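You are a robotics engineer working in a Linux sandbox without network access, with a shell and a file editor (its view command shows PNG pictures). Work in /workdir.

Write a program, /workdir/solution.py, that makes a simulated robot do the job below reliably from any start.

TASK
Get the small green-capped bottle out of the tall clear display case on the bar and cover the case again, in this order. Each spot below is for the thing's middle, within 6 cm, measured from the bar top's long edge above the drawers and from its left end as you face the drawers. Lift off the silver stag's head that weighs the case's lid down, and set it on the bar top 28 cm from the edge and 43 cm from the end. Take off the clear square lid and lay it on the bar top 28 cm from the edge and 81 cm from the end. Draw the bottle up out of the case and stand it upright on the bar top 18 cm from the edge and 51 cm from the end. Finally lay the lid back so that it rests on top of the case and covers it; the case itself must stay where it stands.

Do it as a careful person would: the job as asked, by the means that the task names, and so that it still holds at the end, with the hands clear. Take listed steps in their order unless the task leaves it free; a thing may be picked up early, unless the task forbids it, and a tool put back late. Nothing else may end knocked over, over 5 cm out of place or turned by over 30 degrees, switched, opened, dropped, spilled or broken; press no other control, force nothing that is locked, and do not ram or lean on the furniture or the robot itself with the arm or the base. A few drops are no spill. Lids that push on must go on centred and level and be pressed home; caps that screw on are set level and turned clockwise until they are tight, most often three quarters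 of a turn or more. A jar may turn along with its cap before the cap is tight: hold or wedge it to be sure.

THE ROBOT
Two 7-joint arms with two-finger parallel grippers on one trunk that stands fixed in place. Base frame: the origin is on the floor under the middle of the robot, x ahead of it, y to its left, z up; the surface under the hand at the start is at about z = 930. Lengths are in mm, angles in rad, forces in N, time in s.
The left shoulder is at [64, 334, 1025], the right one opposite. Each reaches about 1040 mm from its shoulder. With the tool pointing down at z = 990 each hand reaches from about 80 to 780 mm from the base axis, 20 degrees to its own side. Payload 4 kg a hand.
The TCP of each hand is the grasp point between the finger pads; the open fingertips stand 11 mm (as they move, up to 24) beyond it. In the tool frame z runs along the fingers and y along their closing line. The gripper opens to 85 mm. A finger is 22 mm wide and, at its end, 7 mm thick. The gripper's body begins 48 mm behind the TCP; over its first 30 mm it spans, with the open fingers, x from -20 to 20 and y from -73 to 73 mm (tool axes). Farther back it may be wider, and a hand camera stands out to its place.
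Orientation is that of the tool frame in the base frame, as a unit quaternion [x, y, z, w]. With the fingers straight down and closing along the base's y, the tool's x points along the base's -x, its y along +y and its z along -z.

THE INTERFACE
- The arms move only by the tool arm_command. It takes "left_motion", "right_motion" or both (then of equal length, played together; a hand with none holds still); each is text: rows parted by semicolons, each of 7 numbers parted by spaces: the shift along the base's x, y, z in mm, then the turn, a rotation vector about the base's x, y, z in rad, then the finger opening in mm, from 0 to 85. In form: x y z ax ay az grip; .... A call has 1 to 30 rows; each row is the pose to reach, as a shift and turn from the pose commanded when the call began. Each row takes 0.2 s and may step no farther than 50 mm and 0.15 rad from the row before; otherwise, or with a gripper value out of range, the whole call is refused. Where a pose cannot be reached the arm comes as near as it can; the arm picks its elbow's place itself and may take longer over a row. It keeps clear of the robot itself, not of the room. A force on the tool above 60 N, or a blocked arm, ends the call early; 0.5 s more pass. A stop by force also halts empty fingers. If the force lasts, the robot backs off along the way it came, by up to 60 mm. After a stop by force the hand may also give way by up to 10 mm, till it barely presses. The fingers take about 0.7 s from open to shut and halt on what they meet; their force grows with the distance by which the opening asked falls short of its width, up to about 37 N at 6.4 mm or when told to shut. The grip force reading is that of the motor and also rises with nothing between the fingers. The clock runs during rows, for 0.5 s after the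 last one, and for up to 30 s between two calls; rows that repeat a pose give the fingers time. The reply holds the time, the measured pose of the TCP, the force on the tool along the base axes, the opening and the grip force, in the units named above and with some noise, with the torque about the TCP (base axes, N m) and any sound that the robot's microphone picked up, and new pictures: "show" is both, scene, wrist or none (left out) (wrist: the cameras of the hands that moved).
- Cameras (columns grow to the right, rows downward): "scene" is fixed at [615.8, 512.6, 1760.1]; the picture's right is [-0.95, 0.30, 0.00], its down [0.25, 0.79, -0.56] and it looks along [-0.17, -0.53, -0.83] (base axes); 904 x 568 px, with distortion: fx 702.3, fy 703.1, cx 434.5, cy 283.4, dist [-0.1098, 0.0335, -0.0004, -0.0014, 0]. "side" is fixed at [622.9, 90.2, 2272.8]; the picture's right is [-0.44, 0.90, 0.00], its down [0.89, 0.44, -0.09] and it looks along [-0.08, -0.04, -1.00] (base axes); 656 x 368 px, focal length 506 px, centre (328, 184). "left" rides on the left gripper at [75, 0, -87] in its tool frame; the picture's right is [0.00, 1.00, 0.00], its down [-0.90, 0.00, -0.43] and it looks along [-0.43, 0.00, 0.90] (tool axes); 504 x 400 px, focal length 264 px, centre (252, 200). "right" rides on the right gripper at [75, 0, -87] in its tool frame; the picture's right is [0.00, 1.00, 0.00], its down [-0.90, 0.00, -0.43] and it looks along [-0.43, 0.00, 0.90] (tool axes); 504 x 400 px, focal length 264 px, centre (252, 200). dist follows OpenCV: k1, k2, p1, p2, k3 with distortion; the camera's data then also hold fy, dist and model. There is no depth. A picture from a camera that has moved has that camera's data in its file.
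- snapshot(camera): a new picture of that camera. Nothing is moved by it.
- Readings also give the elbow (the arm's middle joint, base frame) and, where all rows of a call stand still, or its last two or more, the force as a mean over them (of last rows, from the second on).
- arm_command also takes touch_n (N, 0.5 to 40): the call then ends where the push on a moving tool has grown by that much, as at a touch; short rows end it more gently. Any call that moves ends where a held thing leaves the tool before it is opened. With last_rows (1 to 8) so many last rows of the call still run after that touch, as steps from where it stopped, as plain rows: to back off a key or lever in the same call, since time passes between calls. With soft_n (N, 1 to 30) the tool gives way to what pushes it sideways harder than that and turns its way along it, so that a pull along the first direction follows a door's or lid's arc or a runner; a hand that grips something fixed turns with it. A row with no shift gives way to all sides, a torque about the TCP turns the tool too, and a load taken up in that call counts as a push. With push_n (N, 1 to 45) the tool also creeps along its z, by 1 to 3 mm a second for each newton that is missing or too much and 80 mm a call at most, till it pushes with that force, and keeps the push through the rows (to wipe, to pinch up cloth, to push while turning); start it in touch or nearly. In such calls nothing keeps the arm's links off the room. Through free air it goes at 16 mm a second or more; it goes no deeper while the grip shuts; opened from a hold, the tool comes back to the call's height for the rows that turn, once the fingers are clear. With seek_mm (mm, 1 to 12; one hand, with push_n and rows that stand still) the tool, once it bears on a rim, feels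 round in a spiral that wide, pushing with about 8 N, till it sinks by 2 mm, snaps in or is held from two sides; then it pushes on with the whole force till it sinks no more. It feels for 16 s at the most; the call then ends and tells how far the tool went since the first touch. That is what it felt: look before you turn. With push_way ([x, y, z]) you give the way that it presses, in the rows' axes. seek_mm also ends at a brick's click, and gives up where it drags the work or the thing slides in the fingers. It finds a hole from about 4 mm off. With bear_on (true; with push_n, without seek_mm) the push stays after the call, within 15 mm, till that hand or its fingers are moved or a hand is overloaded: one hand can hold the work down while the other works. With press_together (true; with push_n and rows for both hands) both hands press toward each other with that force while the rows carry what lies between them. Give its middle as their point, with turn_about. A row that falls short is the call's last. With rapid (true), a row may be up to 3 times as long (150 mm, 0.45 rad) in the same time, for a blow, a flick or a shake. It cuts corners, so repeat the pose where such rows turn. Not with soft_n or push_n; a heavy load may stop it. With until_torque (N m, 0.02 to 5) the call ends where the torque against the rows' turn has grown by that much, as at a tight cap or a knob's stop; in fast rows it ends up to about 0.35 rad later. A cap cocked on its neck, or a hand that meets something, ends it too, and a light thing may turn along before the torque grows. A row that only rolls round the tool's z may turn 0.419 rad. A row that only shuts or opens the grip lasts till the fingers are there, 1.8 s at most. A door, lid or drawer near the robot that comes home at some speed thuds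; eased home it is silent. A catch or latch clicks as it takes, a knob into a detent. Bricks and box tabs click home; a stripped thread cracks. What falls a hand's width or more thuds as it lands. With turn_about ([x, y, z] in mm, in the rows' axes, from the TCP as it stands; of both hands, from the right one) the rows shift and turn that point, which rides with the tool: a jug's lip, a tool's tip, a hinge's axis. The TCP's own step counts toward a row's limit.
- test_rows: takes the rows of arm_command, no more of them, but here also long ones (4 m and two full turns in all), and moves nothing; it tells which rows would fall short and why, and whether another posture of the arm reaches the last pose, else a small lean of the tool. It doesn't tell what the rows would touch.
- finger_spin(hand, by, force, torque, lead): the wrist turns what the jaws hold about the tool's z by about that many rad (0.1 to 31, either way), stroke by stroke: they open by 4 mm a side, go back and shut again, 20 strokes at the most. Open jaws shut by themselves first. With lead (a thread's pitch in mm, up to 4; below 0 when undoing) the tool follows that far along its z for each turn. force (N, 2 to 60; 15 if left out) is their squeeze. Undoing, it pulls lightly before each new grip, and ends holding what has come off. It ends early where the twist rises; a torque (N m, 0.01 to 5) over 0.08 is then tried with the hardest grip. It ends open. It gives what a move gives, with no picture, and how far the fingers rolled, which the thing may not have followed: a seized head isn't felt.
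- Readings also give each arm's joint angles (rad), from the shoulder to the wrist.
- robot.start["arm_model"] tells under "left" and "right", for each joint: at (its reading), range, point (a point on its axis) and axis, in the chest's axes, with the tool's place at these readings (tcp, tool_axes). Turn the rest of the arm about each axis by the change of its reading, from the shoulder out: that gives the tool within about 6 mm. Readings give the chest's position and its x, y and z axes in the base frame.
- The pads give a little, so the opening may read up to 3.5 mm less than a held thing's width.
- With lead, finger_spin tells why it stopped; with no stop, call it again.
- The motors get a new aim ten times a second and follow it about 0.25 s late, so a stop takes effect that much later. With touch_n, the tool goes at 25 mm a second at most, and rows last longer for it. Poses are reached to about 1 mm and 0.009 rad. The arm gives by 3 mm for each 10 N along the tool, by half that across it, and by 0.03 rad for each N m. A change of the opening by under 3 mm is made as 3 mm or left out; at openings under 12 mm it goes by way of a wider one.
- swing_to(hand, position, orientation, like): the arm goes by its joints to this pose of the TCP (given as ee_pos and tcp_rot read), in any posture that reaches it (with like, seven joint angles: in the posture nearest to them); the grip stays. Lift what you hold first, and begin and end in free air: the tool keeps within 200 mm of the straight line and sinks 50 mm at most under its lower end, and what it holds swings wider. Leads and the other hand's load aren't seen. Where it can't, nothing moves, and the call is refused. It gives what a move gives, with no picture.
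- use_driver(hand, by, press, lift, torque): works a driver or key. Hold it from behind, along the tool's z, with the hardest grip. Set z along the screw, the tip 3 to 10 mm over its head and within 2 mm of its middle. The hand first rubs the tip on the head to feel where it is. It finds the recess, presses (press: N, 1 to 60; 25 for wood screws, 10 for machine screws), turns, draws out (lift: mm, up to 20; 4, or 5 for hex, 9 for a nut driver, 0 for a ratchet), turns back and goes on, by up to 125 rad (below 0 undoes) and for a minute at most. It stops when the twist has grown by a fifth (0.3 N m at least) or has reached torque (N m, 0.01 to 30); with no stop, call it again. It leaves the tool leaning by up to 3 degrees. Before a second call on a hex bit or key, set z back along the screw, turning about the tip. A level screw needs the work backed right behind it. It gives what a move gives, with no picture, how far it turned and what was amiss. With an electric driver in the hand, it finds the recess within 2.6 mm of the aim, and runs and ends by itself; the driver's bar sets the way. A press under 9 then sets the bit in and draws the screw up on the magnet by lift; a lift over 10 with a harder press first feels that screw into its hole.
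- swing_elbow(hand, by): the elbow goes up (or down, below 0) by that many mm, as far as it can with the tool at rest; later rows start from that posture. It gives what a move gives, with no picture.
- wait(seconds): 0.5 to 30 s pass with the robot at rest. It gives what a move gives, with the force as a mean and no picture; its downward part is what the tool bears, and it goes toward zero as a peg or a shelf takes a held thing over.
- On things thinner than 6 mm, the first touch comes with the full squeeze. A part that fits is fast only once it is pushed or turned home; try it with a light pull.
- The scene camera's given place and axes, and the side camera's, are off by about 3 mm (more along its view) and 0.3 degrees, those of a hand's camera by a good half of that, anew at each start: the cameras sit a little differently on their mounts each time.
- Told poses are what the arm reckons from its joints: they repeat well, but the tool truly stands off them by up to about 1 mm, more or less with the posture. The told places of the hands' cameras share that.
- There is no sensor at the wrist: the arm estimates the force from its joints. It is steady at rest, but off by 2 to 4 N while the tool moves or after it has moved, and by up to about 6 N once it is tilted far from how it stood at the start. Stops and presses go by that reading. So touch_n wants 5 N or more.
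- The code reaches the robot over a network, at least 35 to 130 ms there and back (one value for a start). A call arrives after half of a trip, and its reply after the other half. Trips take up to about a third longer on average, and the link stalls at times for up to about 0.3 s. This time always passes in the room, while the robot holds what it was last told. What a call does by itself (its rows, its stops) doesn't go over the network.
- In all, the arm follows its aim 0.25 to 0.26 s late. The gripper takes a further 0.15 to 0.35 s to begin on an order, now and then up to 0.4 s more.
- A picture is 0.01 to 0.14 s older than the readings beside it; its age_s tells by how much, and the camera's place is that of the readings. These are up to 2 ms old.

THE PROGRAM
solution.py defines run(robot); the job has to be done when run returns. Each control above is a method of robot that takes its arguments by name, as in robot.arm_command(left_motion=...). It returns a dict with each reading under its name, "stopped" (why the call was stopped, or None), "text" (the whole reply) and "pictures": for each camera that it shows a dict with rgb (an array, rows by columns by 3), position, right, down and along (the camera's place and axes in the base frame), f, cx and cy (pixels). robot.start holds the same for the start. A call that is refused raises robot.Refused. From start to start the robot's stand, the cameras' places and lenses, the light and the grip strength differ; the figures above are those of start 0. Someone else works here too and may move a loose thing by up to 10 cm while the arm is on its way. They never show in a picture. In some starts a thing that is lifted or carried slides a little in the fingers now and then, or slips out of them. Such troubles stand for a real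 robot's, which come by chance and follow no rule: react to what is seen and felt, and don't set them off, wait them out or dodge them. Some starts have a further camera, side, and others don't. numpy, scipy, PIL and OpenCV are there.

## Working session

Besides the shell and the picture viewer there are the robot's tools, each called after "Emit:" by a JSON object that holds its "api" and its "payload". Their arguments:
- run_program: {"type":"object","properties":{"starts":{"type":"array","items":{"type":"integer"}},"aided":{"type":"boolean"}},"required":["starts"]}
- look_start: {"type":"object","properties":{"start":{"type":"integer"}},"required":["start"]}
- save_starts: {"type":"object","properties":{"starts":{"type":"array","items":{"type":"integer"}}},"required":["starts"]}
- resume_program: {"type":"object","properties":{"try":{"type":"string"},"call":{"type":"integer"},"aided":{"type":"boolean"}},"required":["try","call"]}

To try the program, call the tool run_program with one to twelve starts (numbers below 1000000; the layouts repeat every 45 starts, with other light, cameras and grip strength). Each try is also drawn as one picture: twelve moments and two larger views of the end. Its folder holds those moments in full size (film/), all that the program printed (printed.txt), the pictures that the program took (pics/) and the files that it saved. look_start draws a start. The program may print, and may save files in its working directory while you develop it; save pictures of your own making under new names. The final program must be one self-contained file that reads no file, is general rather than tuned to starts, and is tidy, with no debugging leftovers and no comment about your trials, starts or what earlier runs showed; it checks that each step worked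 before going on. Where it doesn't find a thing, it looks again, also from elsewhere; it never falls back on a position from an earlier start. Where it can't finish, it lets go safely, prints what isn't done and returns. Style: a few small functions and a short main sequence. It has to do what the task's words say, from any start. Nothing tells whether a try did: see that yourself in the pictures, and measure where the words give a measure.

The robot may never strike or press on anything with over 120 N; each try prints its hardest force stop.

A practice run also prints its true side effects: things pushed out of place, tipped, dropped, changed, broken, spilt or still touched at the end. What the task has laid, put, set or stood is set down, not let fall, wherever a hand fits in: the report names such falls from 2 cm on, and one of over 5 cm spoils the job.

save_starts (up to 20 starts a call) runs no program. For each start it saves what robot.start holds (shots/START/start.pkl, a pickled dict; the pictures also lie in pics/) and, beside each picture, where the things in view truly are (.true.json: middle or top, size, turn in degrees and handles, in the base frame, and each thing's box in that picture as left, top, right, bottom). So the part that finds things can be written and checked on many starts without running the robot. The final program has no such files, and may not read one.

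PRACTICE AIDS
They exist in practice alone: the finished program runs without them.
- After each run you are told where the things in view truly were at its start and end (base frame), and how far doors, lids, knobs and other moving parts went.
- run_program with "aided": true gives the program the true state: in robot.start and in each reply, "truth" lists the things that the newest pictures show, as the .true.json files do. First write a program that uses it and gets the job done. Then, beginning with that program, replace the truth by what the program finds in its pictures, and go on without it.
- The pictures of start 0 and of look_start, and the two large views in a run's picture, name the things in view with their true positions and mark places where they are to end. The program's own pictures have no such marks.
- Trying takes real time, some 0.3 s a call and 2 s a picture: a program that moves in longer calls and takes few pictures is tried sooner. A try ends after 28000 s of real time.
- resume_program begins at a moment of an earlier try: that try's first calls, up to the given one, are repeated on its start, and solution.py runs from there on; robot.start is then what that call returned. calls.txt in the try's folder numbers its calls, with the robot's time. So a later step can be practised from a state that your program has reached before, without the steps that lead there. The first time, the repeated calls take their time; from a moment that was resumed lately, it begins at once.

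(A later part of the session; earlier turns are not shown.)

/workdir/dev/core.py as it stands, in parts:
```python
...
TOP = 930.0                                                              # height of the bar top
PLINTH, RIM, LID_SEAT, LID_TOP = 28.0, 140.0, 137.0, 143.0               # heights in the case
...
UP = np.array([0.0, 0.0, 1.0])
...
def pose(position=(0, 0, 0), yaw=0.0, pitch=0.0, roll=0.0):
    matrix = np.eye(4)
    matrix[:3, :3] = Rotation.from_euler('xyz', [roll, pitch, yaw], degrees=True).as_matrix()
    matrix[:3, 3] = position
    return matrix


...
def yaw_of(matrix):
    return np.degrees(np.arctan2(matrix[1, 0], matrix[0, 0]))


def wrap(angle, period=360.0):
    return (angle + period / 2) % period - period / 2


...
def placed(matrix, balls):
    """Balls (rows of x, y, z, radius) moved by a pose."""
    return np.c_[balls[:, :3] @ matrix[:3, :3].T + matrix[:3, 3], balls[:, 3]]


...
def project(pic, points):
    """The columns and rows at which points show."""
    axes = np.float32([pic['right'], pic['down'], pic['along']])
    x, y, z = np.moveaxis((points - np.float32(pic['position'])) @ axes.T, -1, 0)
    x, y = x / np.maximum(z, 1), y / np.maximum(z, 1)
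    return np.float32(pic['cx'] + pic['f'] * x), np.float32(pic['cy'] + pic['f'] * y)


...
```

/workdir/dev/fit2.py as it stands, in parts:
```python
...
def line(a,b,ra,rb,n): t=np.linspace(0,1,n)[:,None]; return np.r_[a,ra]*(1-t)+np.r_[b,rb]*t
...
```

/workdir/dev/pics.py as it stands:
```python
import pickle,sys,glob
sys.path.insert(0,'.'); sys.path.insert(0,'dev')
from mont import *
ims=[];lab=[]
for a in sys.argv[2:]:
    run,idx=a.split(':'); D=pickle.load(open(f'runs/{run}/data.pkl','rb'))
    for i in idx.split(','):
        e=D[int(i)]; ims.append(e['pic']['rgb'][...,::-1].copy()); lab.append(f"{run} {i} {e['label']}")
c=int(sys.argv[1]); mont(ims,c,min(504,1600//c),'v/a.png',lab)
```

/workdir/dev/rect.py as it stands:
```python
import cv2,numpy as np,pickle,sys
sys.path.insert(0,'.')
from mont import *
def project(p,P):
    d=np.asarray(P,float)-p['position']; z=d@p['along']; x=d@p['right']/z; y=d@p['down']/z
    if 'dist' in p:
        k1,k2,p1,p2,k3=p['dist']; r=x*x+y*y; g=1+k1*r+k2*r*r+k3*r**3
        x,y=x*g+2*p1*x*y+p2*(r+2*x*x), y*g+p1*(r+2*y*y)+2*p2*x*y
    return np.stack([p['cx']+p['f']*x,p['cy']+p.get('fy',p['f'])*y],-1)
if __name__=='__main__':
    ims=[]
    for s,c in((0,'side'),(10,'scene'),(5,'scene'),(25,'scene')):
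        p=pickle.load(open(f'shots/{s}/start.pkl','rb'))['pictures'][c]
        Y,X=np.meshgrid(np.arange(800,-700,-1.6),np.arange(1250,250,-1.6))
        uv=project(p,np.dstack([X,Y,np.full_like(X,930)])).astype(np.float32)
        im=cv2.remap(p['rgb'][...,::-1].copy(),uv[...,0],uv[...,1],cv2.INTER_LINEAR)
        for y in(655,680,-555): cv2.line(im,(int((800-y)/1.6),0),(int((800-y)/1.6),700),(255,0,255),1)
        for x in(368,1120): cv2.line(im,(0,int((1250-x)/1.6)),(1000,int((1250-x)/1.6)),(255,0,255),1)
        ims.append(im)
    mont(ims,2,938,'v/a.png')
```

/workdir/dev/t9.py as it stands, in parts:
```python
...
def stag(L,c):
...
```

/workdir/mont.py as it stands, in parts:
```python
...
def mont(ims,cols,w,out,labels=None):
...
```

View /workdir/v/a.png

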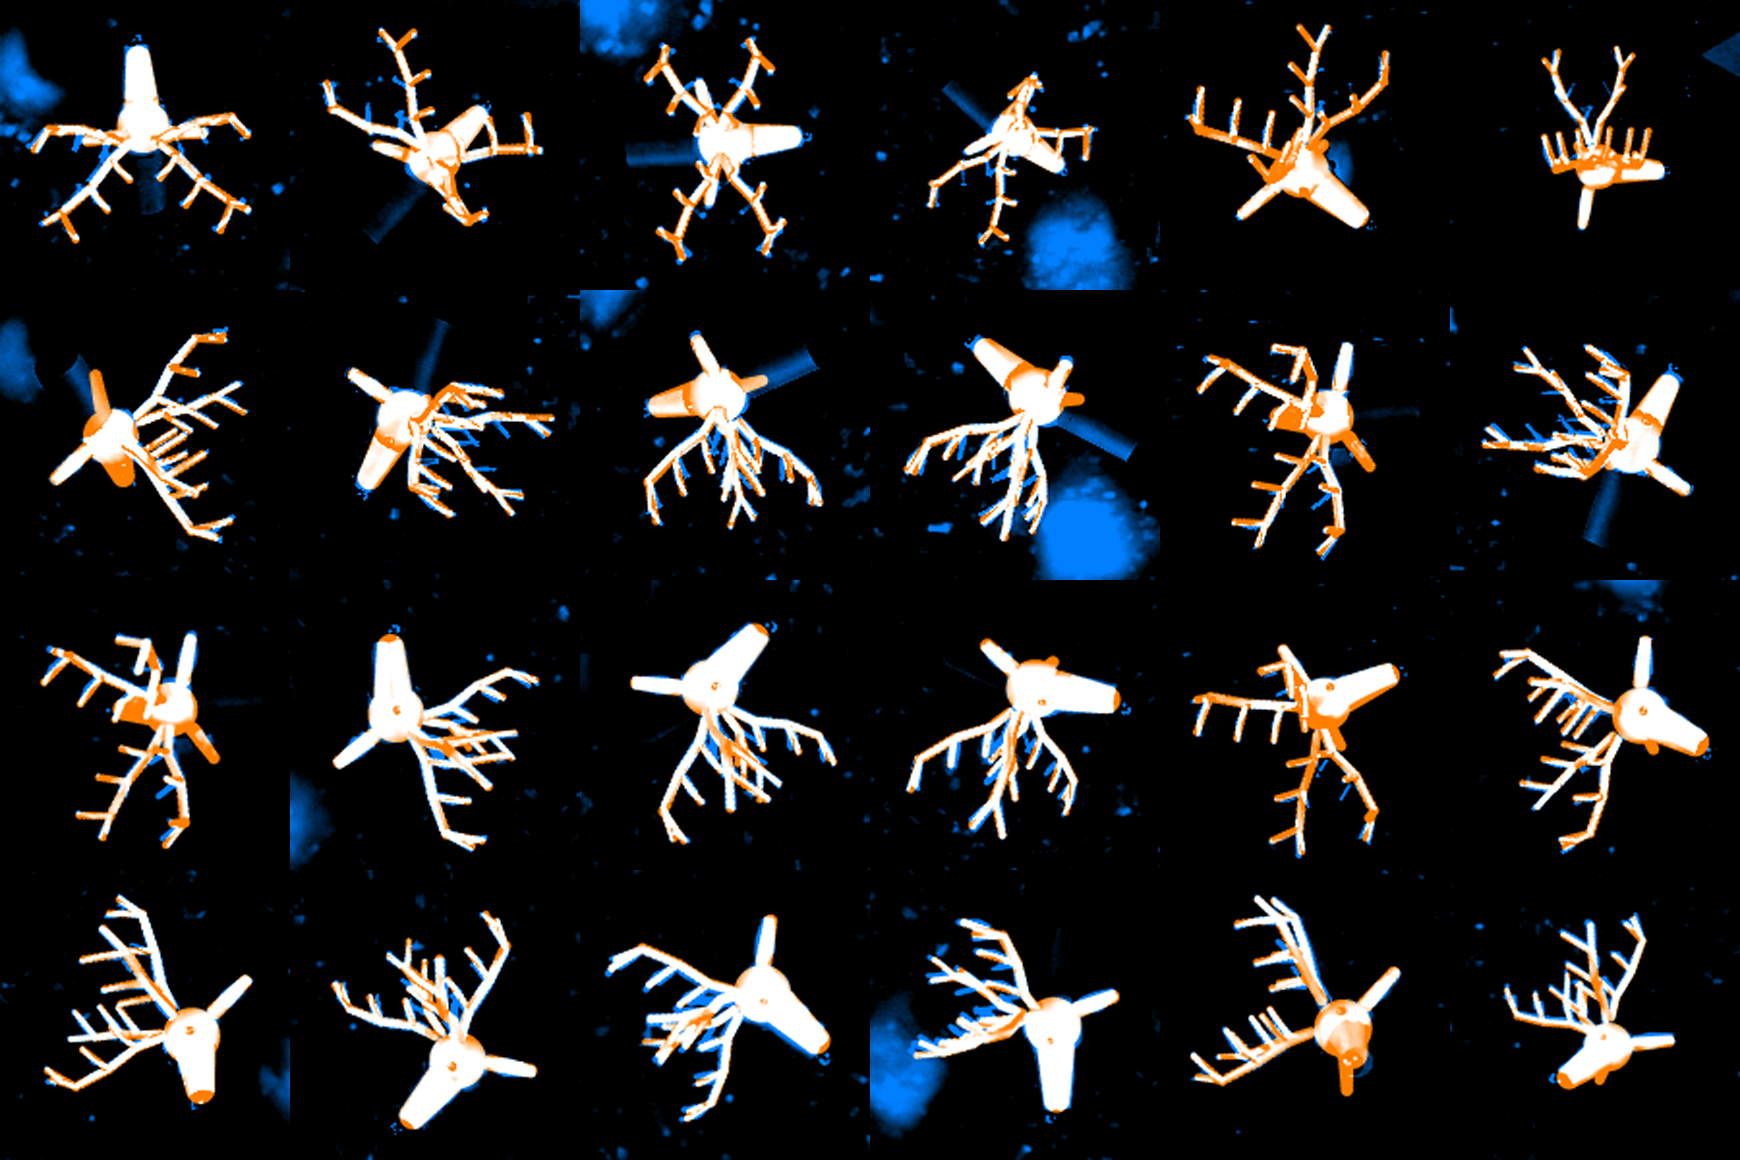

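View /workdir/start0/pics/000_scene.png

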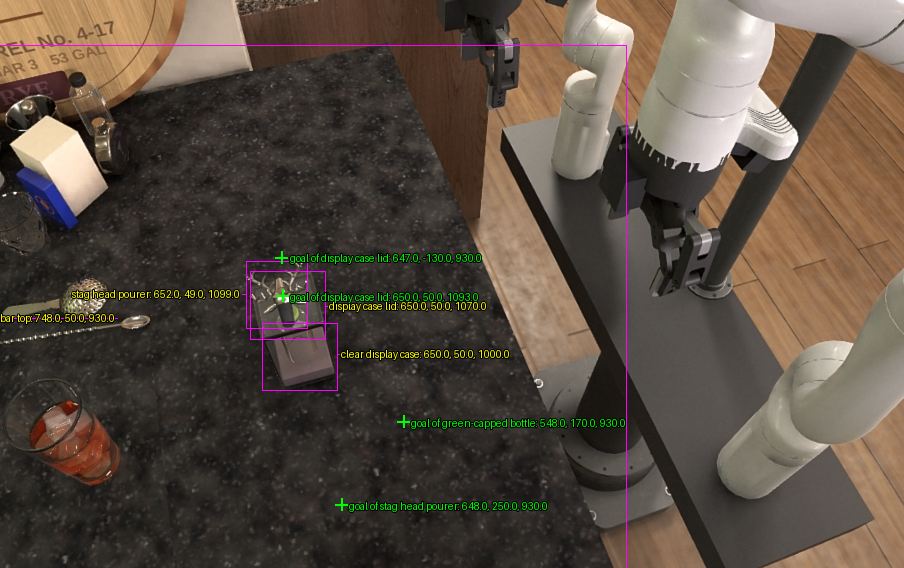

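```bash
cd /workdir && cat mont.py dev/crop.py dev/ev3.py; python3 - <<'E'
import pickle,glob,collections
c=collections.Counter()
for f in sorted(glob.glob('runs/0[12][0-9]_*/data.pkl')):
    if f<'runs/019': continue
    D=pickle.load(open(f,'rb'))
    for e in D: c[e['label']]+=1
print(c)
D=pickle.load(open('runs/020_start13/data.pkl','rb'))
print(D[16]['truth']); print({k:(v if k!='rgb' else v.shape) for k,v in D[16]['pic'].items()})
E
```

```text
import cv2,numpy as np
def mont(ims,cols,w,out,labels=None):
    tiles=[]
    h=int(ims[0].shape[0]*w/ims[0].shape[1])
    for i,im in enumerate(ims):
        t=cv2.resize(im,(w,h),interpolation=cv2.INTER_AREA if im.shape[1]>w else cv2.INTER_CUBIC)
        if t.ndim==2: t=cv2.cvtColor(t,cv2.COLOR_GRAY2BGR)
        if labels is not None: cv2.putText(t,str(labels[i]),(4,16),0,0.55,(0,255,255),1,cv2.LINE_AA)
        tiles.append(t)
    while len(tiles)%cols: tiles.append(np.zeros_like(tiles[0]))
    cv2.imwrite(out,np.vstack([np.hstack(tiles[i:i+cols]) for i in range(0,len(tiles),cols)]))
import pickle,cv2,sys,numpy as np
sys.path.insert(0,'.'); sys.path.insert(0,'dev')
from mont import *
from rect import project
def crop(e,c,half=65,size=440):
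    uv=project(e['pic'],c); M=np.array([[size/2/half,0,size/2-uv[0]*size/2/half],[0,size/2/half,size/2-uv[1]*size/2/half]])
    return cv2.warpAffine(e['pic']['rgb'][...,::-1].copy(),M,(size,size),flags=cv2.INTER_CUBIC),M
if __name__=='__main__':
    D=pickle.load(open('runs/015_start6/data.pkl','rb'))
    mont([crop(e,[601,0,1097],80)[0] for e in D],4,440,'v/a.png',[f"{i} {e['label']}" for i,e in enumerate(D)])
import pickle,glob,sys,time,importlib
sys.path.insert(0,'dev'); sys.path.insert(0,'.')
import core
from core import *
np.set_printoptions(precision=2,suppress=True,linewidth=200)
stag,lid,bottle=make_stag(),make_lid(),make_bottle()
N=dict(stag='stag head pourer',lid='display case lid',case='clear display case',bottle='green-capped bottle')
def cases(pattern='runs/0[12][0-9]_*'):
    for run in sorted(glob.glob(pattern)):
        if int(run[5:8])<19: continue
        for i,e in enumerate(pickle.load(open(run+'/data.pkl','rb'))):
            T={k:e['truth'].get(n) for k,n in N.items()}; pic=e['pic']; lb=e['label']; tag=run[5:]+':%d'%i
            def aimed(p):
                u,v=project(pic,np.float32([p])); d=np.linalg.norm(pic['position']-p); return abs(u[0]-252)<70 and -70<v[0]-200<90 and d<290
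            for k,th,zc in (('stag',stag,26),('lid',lid,3),('bottle',bottle,46.5)):
                t=T[k]
                if not t or t['tilt']>4: continue
                z=t['centre'][2]-zc; home=z>940; xy=np.array(t['centre'][:2],float)
                if k=='stag': a=np.radians(t['yaw']); xy=xy+[-np.cos(a)-np.sin(a),-np.sin(a)+np.cos(a)]
                if k in lb.replace("stag's",'stag') and 'align' not in lb and aimed(np.r_[xy,z+th.looks[0].outline[:,2].mean()]):
                    yield f"{k} {'home' if home else 'bar'} {lb.split()[0]}",tag,pic,th.looks[0],pose(np.r_[xy,TOP+th.home if home else TOP],t['yaw'])
                if k=='lid' and 'align' in lb: yield 'lid held',tag,pic,th.looks[0],pose(np.r_[xy,z],t['yaw'])
            c=T['case']
            if c and aimed(np.r_[c['centre'][:2],1040]) and 'stag' not in lb:
                at=pose(np.r_[c['centre'][:2],TOP],c['yaw'])
                yield ('plinth '+lb.split('/')[-1] if lb!='survey' else 'case survey'),tag,pic,(CASE_FLOOR if lb!='survey' else COVERED_CASE),at
def evaluate(C,only='',verbose=True,fn=None):
    res={}; rng=np.random.default_rng(0)
    for k,tag,pic,look,at in C:
        if only not in k: continue
        g=at.copy(); g[:2,3]+=rng.uniform(-8,8,2); s,p=(fn or core.match)(pic,look,g,30)
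        h=at.copy(); h[:3,3]+=[100,0,0] if at[2,3]>TOP else [-20,-105*np.sign(at[1,3]+1e-3)*-1,0]; h[2,3]=TOP
        s0,_=(fn or core.match)(pic,look,h,30)
        res.setdefault(k,[]).append((tag,np.r_[(p-at)[:2,3],wrap(yaw_of(p)-yaw_of(at),look.period or 1e-9),s,s0]))
    for k,v in sorted(res.items()):
        A=np.array([x[1] for x in v]); print('%-20s'%k,len(A),'med',np.median(A,0)[:4],'sd',A.std(0)[:3],'score min %.2f p10 %.2f bg max %.2f'%(A[:,3].min(),np.percentile(A[:,3],10),A[:,4].max()))
        if verbose:
            for r,a in [x for x in v if np.abs(x[1][:3]).max()>4.5][:4]: print('       ',r,a)
if __name__=='__main__':
    evaluate(list(cases()),sys.argv[1] if len(sys.argv)>1 else '')
Counter({'survey': 100, 'find bottle': 70, 'views': 70, "find stag's head": 66, 'find lid': 66, 'pick lid': 40, 'place lid/align': 31, "pick stag's head": 28, '': 26, 'pick bottle': 18, "dropped stag's head": 8, 'dropped bottle': 5, 'covered': 2})
{'stag head pourer': {'name': 'stag head pourer', 'centre': [556.0, 191.0, 956.0], 'size': [65.0, 70.0, 55.0], 'yaw': -32.0, 'tilt': 1, 'foot_top_z': [928.0, 985.0]}, 'display case lid': {'name': 'display case lid', 'centre': [548.0, -198.0, 933.0], 'size': [74.0, 74.0, 6.0], 'yaw': -1.0, 'tilt': 0, 'foot_top_z': [930.0, 936.0]}, 'clear display case': {'name': 'clear display case', 'centre': [550.0, 3.0, 1000.0], 'size': [72.0, 72.0, 140.0], 'yaw': 0.0, 'tilt': 0, 'foot_top_z': [930.0, 1070.0]}, 'hip flask cap': {'name': 'hip flask cap', 'centre': [772.0, -443.0, 1022.0], 'size': [21.0, 20.0, 12.0], 'yaw': -102.0, 'tilt': 0, 'foot_top_z': [1016.0, 1028.0]}, 'round hip flask': {'name': 'round hip flask', 'centre': [772.0, -443.0, 977.0], 'size': [80.0, 27.0, 95.0], 'yaw': -102.0, 'tilt': 0, 'foot_top_z': [930.0, 1025.0]}, 'ice cube':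 {'name': 'ice cube', 'centre': [840.0, 43.0, 1019.0], 'size': [24.0, 24.0, 24.0], 'yaw': -63.0, 'tilt': 9, 'foot_top_z': [1005.0, 1034.0]}, 'mixing glass': {'name': 'mixing glass', 'centre': [831.0, 63.0, 1005.0], 'size': [86.0, 84.0, 149.0], 'yaw': -90.0, 'tilt': 0, 'foot_top_z': [930.0, 1079.0]}, 'julep strainer': {'name': 'julep strainer', 'centre': [879.0, -195.0, 941.0], 'size': [74.0, 155.0, 22.0], 'yaw': -94.0, 'tilt': 0, 'foot_top_z': [930.0, 952.0]}, 'bar spoon': {'name': 'bar spoon', 'centre': [868.0, -136.0, 938.0], 'size': [245.0, 26.0, 26.0], 'yaw': 174.0, 'tilt': 9, 'foot_top_z': [919.0, 958.0]}, 'footed glass': {'name': 'footed glass', 'centre': [868.0, 348.0, 988.0], 'size': [77.0, 75.0, 116.0], 'yaw': -90.0, 'tilt': 0, 'foot_top_z': [930.0, 1046.0]}, 'small white dish': {'name': 'small white dish', 'centre': [939.0, 415.0, 940.0], 'size': [76.0, 74.0, 19.0], 'yaw': -90.0, 'tilt': 0, 'foot_top_z': [930.0, 949.0]}, 'lemon peel': {'name': 'lemon peel', 'centre': [938.0, 423.0, 947.0], 'corners': [[958.0, 425.0, 943.0], [938.0, 440.0, 947.0], [919.0, 420.0, 944.0], [935.0, 405.0, 940.0]], 'top_z': 955.0}, 'absinthe atomiser': {'name': 'absinthe atomiser', 'centre': [918.0, 494.0, 982.0], 'size': [39.0, 39.0, 105.0], 'yaw': -90.0, 'tilt': 0, 'foot_top_z': [930.0, 1035.0]}, 'soda water bottle': {'name': 'soda water bottle', 'centre': [850.0, 567.0, 1069.0], 'size': [84.0, 80.0, 279.0], 'yaw': -90.0, 'tilt': 0, 'foot_top_z': [930.0, 1209.0]}, 'cream gift box': {'name': 'cream gift box', 'centre': [844.0, -404.0, 991.0], 'size': [71.0, 71.0, 122.0], 'yaw': -49.0, 'tilt': 0, 'foot_top_z': [930.0, 1052.0]}, 'playing card box': {'name': 'playing card box', 'centre': [871.0, -361.0, 975.0], 'size': [64.0, 19.0, 91.0], 'yaw': -49.0, 'tilt': 0, 'foot_top_z': [930.0,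 1021.0]}, 'gift box lid': {'name': 'gift box lid', 'centre': [842.0, -402.0, 1053.0], 'handles': [[821.0, -377.0, 1053.0]], 'moves': 'turns', 'axis': [0.75, 0.66, 0.0], 'pivot': [867.0, -431.0, 1053.0], 'now': -0.0, 'shut_open': [0.0, 170.0]}, 'cut-glass tumbler': {'name': 'cut-glass tumbler', 'centre': [911.0, -315.0, 972.0], 'size': [74.0, 73.0, 83.0], 'yaw': -80.0, 'tilt': 0, 'foot_top_z': [930.0, 1013.0]}, 'green-capped bottle': {'name': 'green-capped bottle', 'centre': [362.0, 211.0, 949.0], 'size': [40.0, 40.0, 93.0], 'yaw': 171.0, 'tilt': 91, 'foot_top_z': [921.0, 978.0]}, 'green bottle cap': {'name': 'green bottle cap', 'centre': [369.0, 257.0, 949.0], 'size': [21.0, 21.0, 7.0], 'yaw': 171.0, 'tilt': 91, 'foot_top_z': [934.0, 963.0]}}
{'position': array([ 452.4,  101.5, 1225.1]), 'right': array([-0.0022, -1.    , -0.0028]), 'down': array([-1.    ,  0.0022,  0.0072]), 'along': array([-0.0072,  0.0028, -1.    ]), 'f': 264.0, 'cx': 252.0, 'cy': 200.0, 'age_s': 0.035, 'rgb': (400, 504, 3)}
```

```bash
cd /workdir && python3 - <<'E'
import pickle
for r in ('020_start13','021_start20'):
    D=pickle.load(open(f'runs/{r}/data.pkl','rb'))
    print(r,[(i,e['label']) for i,e in enumerate(D) if 'bottle' in e['label'] or 'stag' in e['label']])
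E
python3 dev/pics.py 4 020_start13:4,5,6,16,17 021_start20:20,21,22,23,24,25
```

```text
020_start13 [(4, "find stag's head"), (5, "pick stag's head"), (6, "find stag's head"), (7, "find stag's head"), (8, "find stag's head"), (9, "pick stag's head"), (10, "find stag's head"), (14, 'find bottle'), (15, 'pick bottle'), (16, 'find bottle'), (17, 'find bottle'), (18, 'find bottle'), (19, 'find bottle'), (20, 'find bottle'), (21, 'find bottle'), (22, 'find bottle'), (23, 'find bottle'), (24, 'find bottle'), (25, 'find bottle'), (26, 'find bottle'), (27, 'find bottle'), (28, 'find bottle'), (29, 'find bottle'), (30, 'find bottle'), (31, 'find bottle'), (32, 'find bottle'), (33, 'find bottle'), (34, 'find bottle'), (35, 'find bottle'), (36, 'find bottle')]
021_start20 [(4, "find stag's head"), (5, "pick stag's head"), (7, "dropped stag's head"), (11, 'find bottle'), (12, 'pick bottle'), (14, 'dropped bottle'), (15, 'dropped bottle'), (16, 'dropped bottle'), (17, 'dropped bottle'), (18, 'dropped bottle')]Traceback (most recent call last):
  File "/workdir/dev/pics.py", line 8, in <module>
    e=D[int(i)]; ims.append(e['pic']['rgb'][...,::-1].copy()); lab.append(f"{run} {i} {e['label']}")
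      ~^^^^^^^^
IndexError: list index out of range
```

```bash
cd /workdir && python3 dev/pics.py 4 020_start13:4,5,7,9,16,17,18 021_start20:14,15,16,17,18
```

```text
(no output)
```

View /workdir/v/a.png

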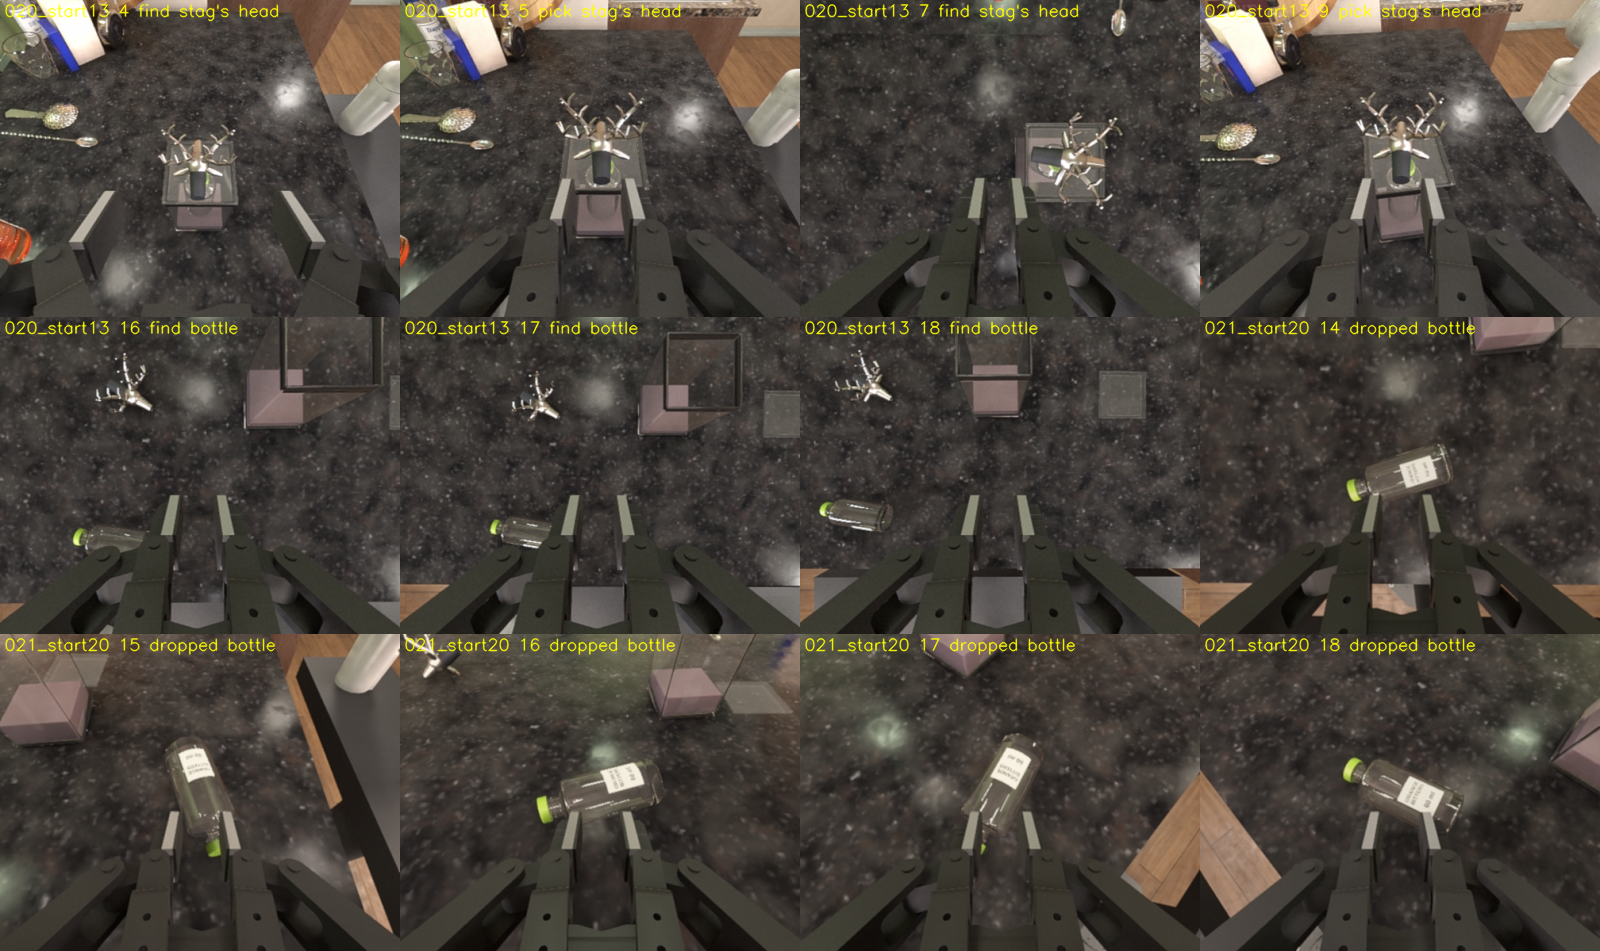

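```bash
cd /workdir && cat > dev/stag.py <<'E'
import sys,pickle,glob,time,numpy as np
sys.path.insert(0,'dev'); sys.path.insert(0,'.')
from core import *
np.set_printoptions(precision=2,suppress=True,linewidth=200)
def rod(a,b,spacing=2.0):
    return np.linspace(a,b,int(np.linalg.norm(np.subtract(a,b)[:3])/spacing)+2)
def mirrored(balls,*axes):
    for axis in axes: balls=np.vstack([balls,balls*np.where(np.arange(4)==axis,-1,1)])
    return balls
beam=[(5.9,1.5,22.4,1.6),(11.1,3.7,28.3,1.6),(18.2,10.4,34.3,1.6),(26.9,14.3,42.4,1.5),(29.9,11.9,50.6,1.2)]
tines=[(4.9,6,38.4,1.2),(12.2,12.9,44.4,1.2),(21.7,17.4,52.6,1.2)]
antler=np.vstack([rod(a,b) for a,b in [*zip(beam,beam[1:]),*zip(beam[1:],tines)]])
SILVER=np.vstack([mirrored(antler,0,1),mirrored(rod((9.3,3,8.7,2.6),(21.8,6,3.7,2.1)),0),[(0,-1.8,12.8,9.3)],rod((0,-9.3,10.9,6.2),(0,-25.8,8.6,4.2))])
STOPPER=rod((0,12,8.7,7.7),(0,25,8.3,7.0))
def resting(down,height):
    m=pose(height*UP); m[:3,:3]=Rotation.align_vectors([-UP],[down])[0].as_matrix(); return m
RESTS=[pose()]+[resting((s*x,y,z),h) for x,y,z,h in ((.836,-.44,-.327,18),(.802,.559,-.211,23.5)) for s in (1,-1)]
def silver(rgb):
    grey=np.log(np.float32(rgb).mean(2)+10); return np.clip(2*(grey-np.median(grey))-0.5,0,1)
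def slide(pic,image,balls,at,reach,blur):
    balls=placed(at,balls); u,v=project(pic,balls[:,:3]); depth=(balls[:,:3]-pic['position'])@pic['along']
    scale=pic['f']/depth.mean(); r=balls[:,3]*pic['f']/depth
    m=int(6*scale); x0,y0=int(u.min())-m,int(v.min())-m; w,h=int(u.max())+m-x0,int(v.max())+m-y0
    t=np.zeros((2*h,2*w),np.uint8)
    for a,b,c in np.int32(16*np.c_[2*(u-x0)+.5,2*(v-y0)+.5,2*r]).tolist(): cv2.circle(t,(a,b),c,255,-1,8,4)
    t=cv2.GaussianBlur(np.float32(cv2.resize(t,(w,h),interpolation=cv2.INTER_AREA)),(0,0),blur)
    n=int(reach*scale)+1
    win=cv2.warpAffine(image,np.float32([[1,0,n-x0],[0,1,n-y0]]),(w+2*n,h+2*n))
    _,s,_,(dx,dy)=cv2.minMaxLoc(cv2.matchTemplate(win,t,cv2.TM_CCOEFF_NORMED))
    c=balls[:,:3].mean(0); cu,cv_=project(pic,c)
    ray=np.array(pic['right'])*(cu+dx-n-pic['cx'])+np.array(pic['down'])*(cv_+dy-n-pic['cy'])+np.array(pic['along'])*pic['f']
    return s,pose(pic['position']+ray*(c[2]-pic['position'][2])/ray[2]-c)@at
def fit(pic,balls,guess,reach,tint=silver,passes=((180,15,2.5),(20,5,1.5),(4,2,1.0))):
    image=tint(pic['rgb']); at=guess
    for swing,step,blur in passes:
        soft=cv2.GaussianBlur(image,(0,0),blur)
        s,at=max((slide(pic,soft,balls,at@pose(yaw=y),reach,blur) for y in np.arange(-swing,swing+1,step)),key=lambda f:f[0]); reach=8
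    return s,at
def cases():
    for run in sorted(glob.glob('runs/0[12][0-9]_*')):
        if int(run[5:8])<19: continue
        for i,e in enumerate(pickle.load(open(run+'/data.pkl','rb'))):
            t=e['truth'].get('stag head pourer'); pic=e['pic']; lb=e['label']
            if not t or not('stag' in lb or lb=='views'): continue
            c=np.array(t['centre']); u,v=project(pic,np.float32([c])); d=np.linalg.norm(pic['position']-c)
            if abs(u[0]-252)>70 or not -70<v[0]-200<50 or d>290: continue
            kind='tipped' if t['tilt']>30 else 'home' if c[2]>1000 else 'bar'
            if kind=='home' and t['tilt']>6: continue
            yield kind+' '+lb.split()[0],run[5:]+':%d'%i,pic,t,TOP+LID_TOP*(kind=='home')
if __name__=='__main__':
    res={}; rng=np.random.default_rng(0); t0=time.time(); C=list(cases())
    for k,tag,pic,t,z in C:
        g=pose(np.r_[np.array(t['centre'][:2])+rng.uniform(-10,10,2),z])
        F=[fit(pic,placed(R,SILVER),g,30) for R in RESTS]; S=np.array([f[0] for f in F]); b=int(S.argmax()); at=F[b][1]@RESTS[b]
        bg=max(fit(pic,placed(R,SILVER),pose((g[0,3]-40,g[1,3]+(-110 if 'bar' in k else 110),TOP)),30)[0] for R in RESTS[:2])
        err=np.linalg.inv(pose(t['centre'],t['yaw']))@at@[0,-1,26,1] if 'tipped' not in k else at@[0,-1,26,1]-np.r_[t['centre'],0]
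        res.setdefault(k,[]).append((tag,np.r_[err[:2],wrap(yaw_of(at)-t['yaw']),b,S[b],S[b]-np.sort(S)[-2],bg]))
    print('%.2fs per fit'%((time.time()-t0)/len(C)/7))
    for k,v in sorted(res.items()):
        A=np.array([x[1] for x in v]); print('%-15s'%k,len(A),'med',np.median(A,0),'sd',A.std(0)[:3],'min s %.2f margin %.2f bg %.2f'%(A[:,4].min(),A[:,5].min(),A[:,6].max()),'looks',np.bincount(A[:,3].astype(int)))
        for r,a in [x for x in v if np.abs(x[1][:3]-np.median(A,0)[:3]).max()>5 or x[1][5]<0.04][:4]: print('       ',r,a)
E
python3 dev/stag.py
```

```text
0.06s per fit
bar find        31 med [ 0.51 -1.71  0.    0.    0.74  0.26  0.46] sd [1.07 2.47 0.63] min s 0.69 margin 0.19 bg 0.62 looks [31]
        020_start16:26 [-0.58  3.35  0.    0.    0.83  0.33  0.52]
bar pick        1 med [ 1.03 -3.08  0.    0.    0.78  0.27  0.5 ] sd [0. 0. 0.] min s 0.78 margin 0.27 bg 0.50 looks [1]
bar views       18 med [0.72 1.18 1.   0.   0.8  0.22 0.49] sd [ 6.03 13.43 31.86] min s 0.63 margin 0.01 bg 0.54 looks [17  0  0  1]
        022_start32:10 [-25.11 -57.23 139.72   3.     0.63   0.01   0.49]
home find       27 med [ 0.69 -0.26  0.    0.    0.72  0.23  0.2 ] sd [1.36 1.67 0.43] min s 0.67 margin 0.17 bg 0.23 looks [27]
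home pick       27 med [ 0.69 -0.64  0.    0.    0.71  0.2   0.14] sd [1.31 1.97 0.19] min s 0.68 margin 0.14 bg 0.23 looks [27]
tipped dropped  8 med [-0.17 -2.39  0.    3.    0.74  0.15  0.31] sd [ 2.91  1.43 37.56] min s 0.55 margin 0.00 bg 0.49 looks [0 1 2 2 3]
        021_start25:7 [   8.     -4.44 -113.38    2.      0.55    0.      0.33]
tipped views    52 med [ 0.81 -0.83  0.28  4.    0.86  0.23  0.28] sd [ 1.16  1.49 22.53] min s 0.64 margin 0.06 bg 0.54 looks [ 0 21  0  0 31]
        024_start21:17 [  1.07  -3.   164.38   1.     0.64   0.06   0.21]
```

```bash
cd /workdir && python3 dev/pics.py 3 022_start32:10 021_start25:7 024_start21:17
```

```text
(no output)
```

View /workdir/v/a.png

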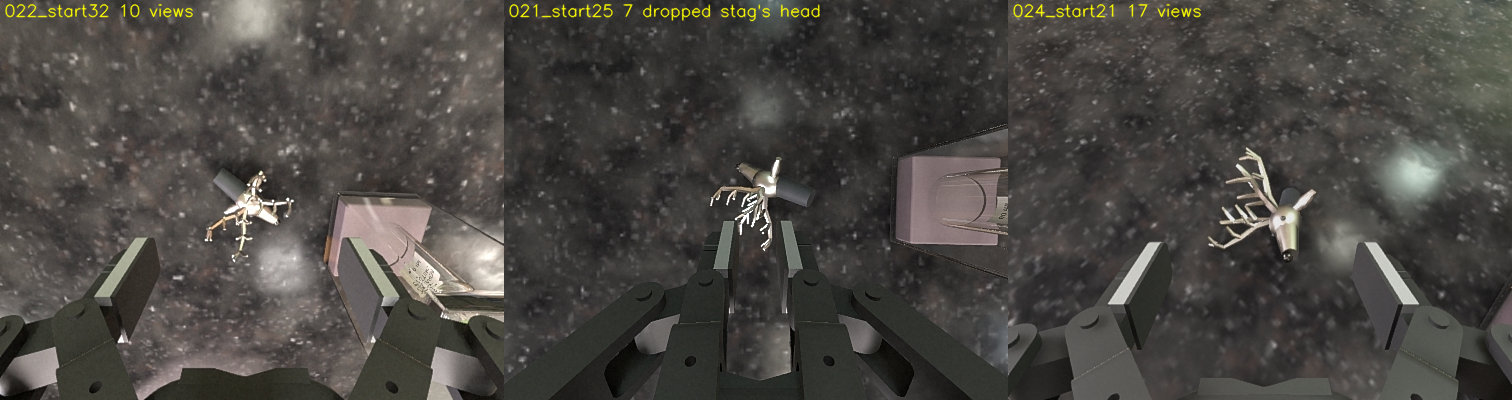

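```bash
cd /workdir && python3 - <<'E'
s=open('dev/stag.py').read()
s=s.replace("""    t=cv2.GaussianBlur(np.float32(cv2.resize(t,(w,h),interpolation=cv2.INTER_AREA)),(0,0),blur)""","""    t=band(np.float32(cv2.resize(t,(w,h),interpolation=cv2.INTER_AREA)),blur)""")
s=s.replace("soft=cv2.GaussianBlur(image,(0,0),blur)","soft=band(image,blur)")
s=s.replace("def slide(","""P=dict(wide=6,amt=1.0,off=0.5,gain=2,passes=((180,12,2.0),(12,4,1.3),(3,1.5,1.0)),margin=6)
def band(im,blur): return cv2.GaussianBlur(im,(0,0),blur,borderType=cv2.BORDER_CONSTANT)-P['amt']*cv2.GaussianBlur(im,(0,0),P['wide'],borderType=cv2.BORDER_CONSTANT)
def slide(""")
s=s.replace("np.clip(2*(grey-np.median(grey))-0.5,0,1)","np.clip(P['gain']*(grey-np.median(grey))-P['off'],0,1)")
s=s.replace("m=int(6*scale)","m=int(P['margin']*scale)")
s=s.replace("def fit(pic,balls,guess,reach,tint=silver,passes=((180,15,2.5),(20,5,1.5),(4,2,1.0))):","def fit(pic,balls,guess,reach,tint=silver):\n    passes=P['passes']")
s=s.replace("    res={}; rng","    P.update(eval(sys.argv[1]) if len(sys.argv)>1 else {}); print(P)\n    res={}; rng")
open('dev/stag.py','w').write(s)
E
(python3 dev/stag.py "dict()" > /tmp/a.txt &  python3 dev/stag.py "dict(wide=4,gain=1,off=0)" > /tmp/b.txt; wait); cat /tmp/a.txt /tmp/b.txt
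```

```text
{'wide': 6, 'amt': 1.0, 'off': 0.5, 'gain': 2, 'passes': ((180, 12, 2.0), (12, 4, 1.3), (3, 1.5, 1.0)), 'margin': 6}
0.07s per fit
bar find        31 med [ 0.4  -1.71  0.5   0.    0.65  0.36  0.26] sd [1.05 2.48 0.56] min s 0.61 margin 0.29 bg 0.34 looks [31]
        020_start16:26 [-0.58  3.35  0.    0.    0.71  0.43  0.34]
bar pick        1 med [ 1.03 -3.08  0.    0.    0.63  0.39  0.23] sd [0. 0. 0.] min s 0.63 margin 0.39 bg 0.23 looks [1]
bar views       18 med [0.72 1.34 0.25 0.   0.69 0.39 0.26] sd [1.61 0.99 0.75] min s 0.62 margin 0.25 bg 0.34 looks [18]
home find       27 med [ 0.67 -0.26  0.    0.    0.6   0.34  0.19] sd [1.41 1.7  0.65] min s 0.52 margin 0.26 bg 0.21 looks [27]
home pick       27 med [ 0.69 -0.64  0.    0.    0.58  0.35  0.14] sd [1.35 1.94 0.33] min s 0.55 margin 0.31 bg 0.18 looks [27]
tipped dropped  8 med [ 0.02 -2.45 -0.28  3.    0.69  0.3   0.16] sd [ 6.5   6.34 38.43] min s 0.35 margin 0.06 bg 0.21 looks [0 2 1 3 2]
        021_start21:8 [  19.05  -21.04 -116.28    3.      0.35    0.06    0.1 ]
tipped views    52 med [ 0.86 -0.89  0.28  4.    0.74  0.41  0.2 ] sd [ 2.87  3.75 28.98] min s 0.24 margin 0.01 bg 0.36 looks [ 2 18  1  0 31]
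        023_start25:7 [  6.4  -19.87 168.12   2.     0.24   0.01   0.16]
        023_start25:9 [ 2.89 -2.02 98.5   0.    0.24  0.02  0.34]
        023_start25:13 [  3.63  -0.49 -79.     0.     0.28   0.03   0.35]
        024_start21:17 [ 19.12 -17.98  20.38   1.     0.31   0.04   0.16]
{'wide': 4, 'amt': 1.0, 'off': 0, 'gain': 1, 'passes': ((180, 12, 2.0), (12, 4, 1.3), (3, 1.5, 1.0)), 'margin': 6}
0.07s per fit
bar find        31 med [ 0.57 -1.71  0.5   0.    0.65  0.42  0.24] sd [1.04 2.57 0.59] min s 0.61 margin 0.35 bg 0.30 looks [31]
        020_start16:6 [-0.95  3.71  0.    0.    0.69  0.45  0.25]
        020_start16:26 [-0.58  3.35  0.    0.    0.71  0.5   0.26]
bar pick        1 med [ 1.03 -2.19  0.    0.    0.64  0.42  0.26] sd [0. 0. 0.] min s 0.64 margin 0.42 bg 0.26 looks [1]
bar views       18 med [0.72 1.34 1.   0.   0.66 0.41 0.2 ] sd [1.58 0.96 0.75] min s 0.59 margin 0.27 bg 0.26 looks [18]
home find       27 med [ 0.69 -0.26  0.    0.    0.56  0.33  0.19] sd [1.37 1.71 0.49] min s 0.48 margin 0.26 bg 0.24 looks [27]
home pick       27 med [ 0.69 -0.64  0.    0.    0.57  0.36  0.17] sd [1.33 1.95 0.3 ] min s 0.52 margin 0.30 bg 0.23 looks [27]
tipped dropped  8 med [ 0.02 -1.96  0.    3.    0.69  0.33  0.16] sd [1.58 1.18 0.54] min s 0.53 margin 0.27 bg 0.18 looks [0 2 1 2 3]
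tipped views    52 med [ 0.87 -0.85  0.28  4.    0.7   0.4   0.16] sd [ 2.89  3.28 29.39] min s 0.20 margin 0.00 bg 0.24 looks [ 1 18  2  0 31]
        023_start25:8 [  -0.11   -0.43 -168.72    4.      0.28    0.05    0.11]
        023_start25:9 [  6.26   2.45 -94.38   2.     0.2    0.     0.2 ]
        023_start25:13 [  3.63  -0.49 -79.     0.     0.26   0.03   0.24]
        024_start21:6 [  4.15 -13.31  46.12   2.     0.26   0.04   0.11]
```

```bash
cd /workdir && cat > /tmp/lb.py <<'E'
import sys,pickle; sys.path.insert(0,'dev'); sys.path.insert(0,'.')
from core import *
from mont import mont
ims=[]
for run,idx in (('021_start20',(14,15,16,18)),('020_start13',(18,))):
    D=pickle.load(open(f'runs/{run}/data.pkl','rb'))
    for i in idx:
        e=D[i]; b=np.array(e['truth']['green-capped bottle']['centre']); c=np.array(e['truth']['green bottle cap']['centre'])
        yaw=np.degrees(np.arctan2(*(c-b)[1::-1])); M=pose((*b[:2],950),yaw)@pose((-46.5,0,0))
        X,Y=np.meshgrid(np.arange(-20,120,.25),np.arange(40,-40,-.25)); P=np.dstack([X,Y,0*X])@M[:3,:3].T+M[:3,3]
        u,v=project(e['pic'],P); im=cv2.remap(e['pic']['rgb'][...,::-1].copy(),u,v,cv2.INTER_CUBIC)
        im=np.uint8(255*(im/255.)**0.7)
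        for x in range(0,110,10): cv2.line(im,((x+20)*4,0),((x+20)*4,12),(0,255,255),1)
        for y in range(-30,31,10): cv2.line(im,(0,(40-y)*4),(12,(40-y)*4),(0,255,255),1)
        ims.append(im); print(b,c,yaw,np.linalg.norm(c-b))
mont(ims,3,560,'v/a.png')
E
python3 /tmp/lb.py; python3 - <<'E'
import pickle,sys
sys.path.insert(0,'/workdir'); 
import cv2
from mont import mont
D=pickle.load(open('/workdir/runs/020_start13/data.pkl','rb'))
import glob
ims=[D[0]['pic']['rgb'][...,::-1].copy(),D[1]['pic']['rgb'][...,::-1].copy(),cv2.resize(cv2.imread('/workdir/start0/pics/000_side.png'),(504,400))]
mont(ims,3,540,'/workdir/v/b.png')
E
```

```text
[486. 146. 949.] [472. 190. 949.] 107.65012421993013 46.17358552246078
[486. 146. 949.] [472. 190. 949.] 107.65012421993013 46.17358552246078
[486. 146. 949.] [472. 190. 949.] 107.65012421993013 46.17358552246078
[486. 146. 949.] [472. 190. 949.] 107.65012421993013 46.17358552246078
[362. 211. 949.] [369. 257. 949.] 81.34745820888527 46.52956049652737
```

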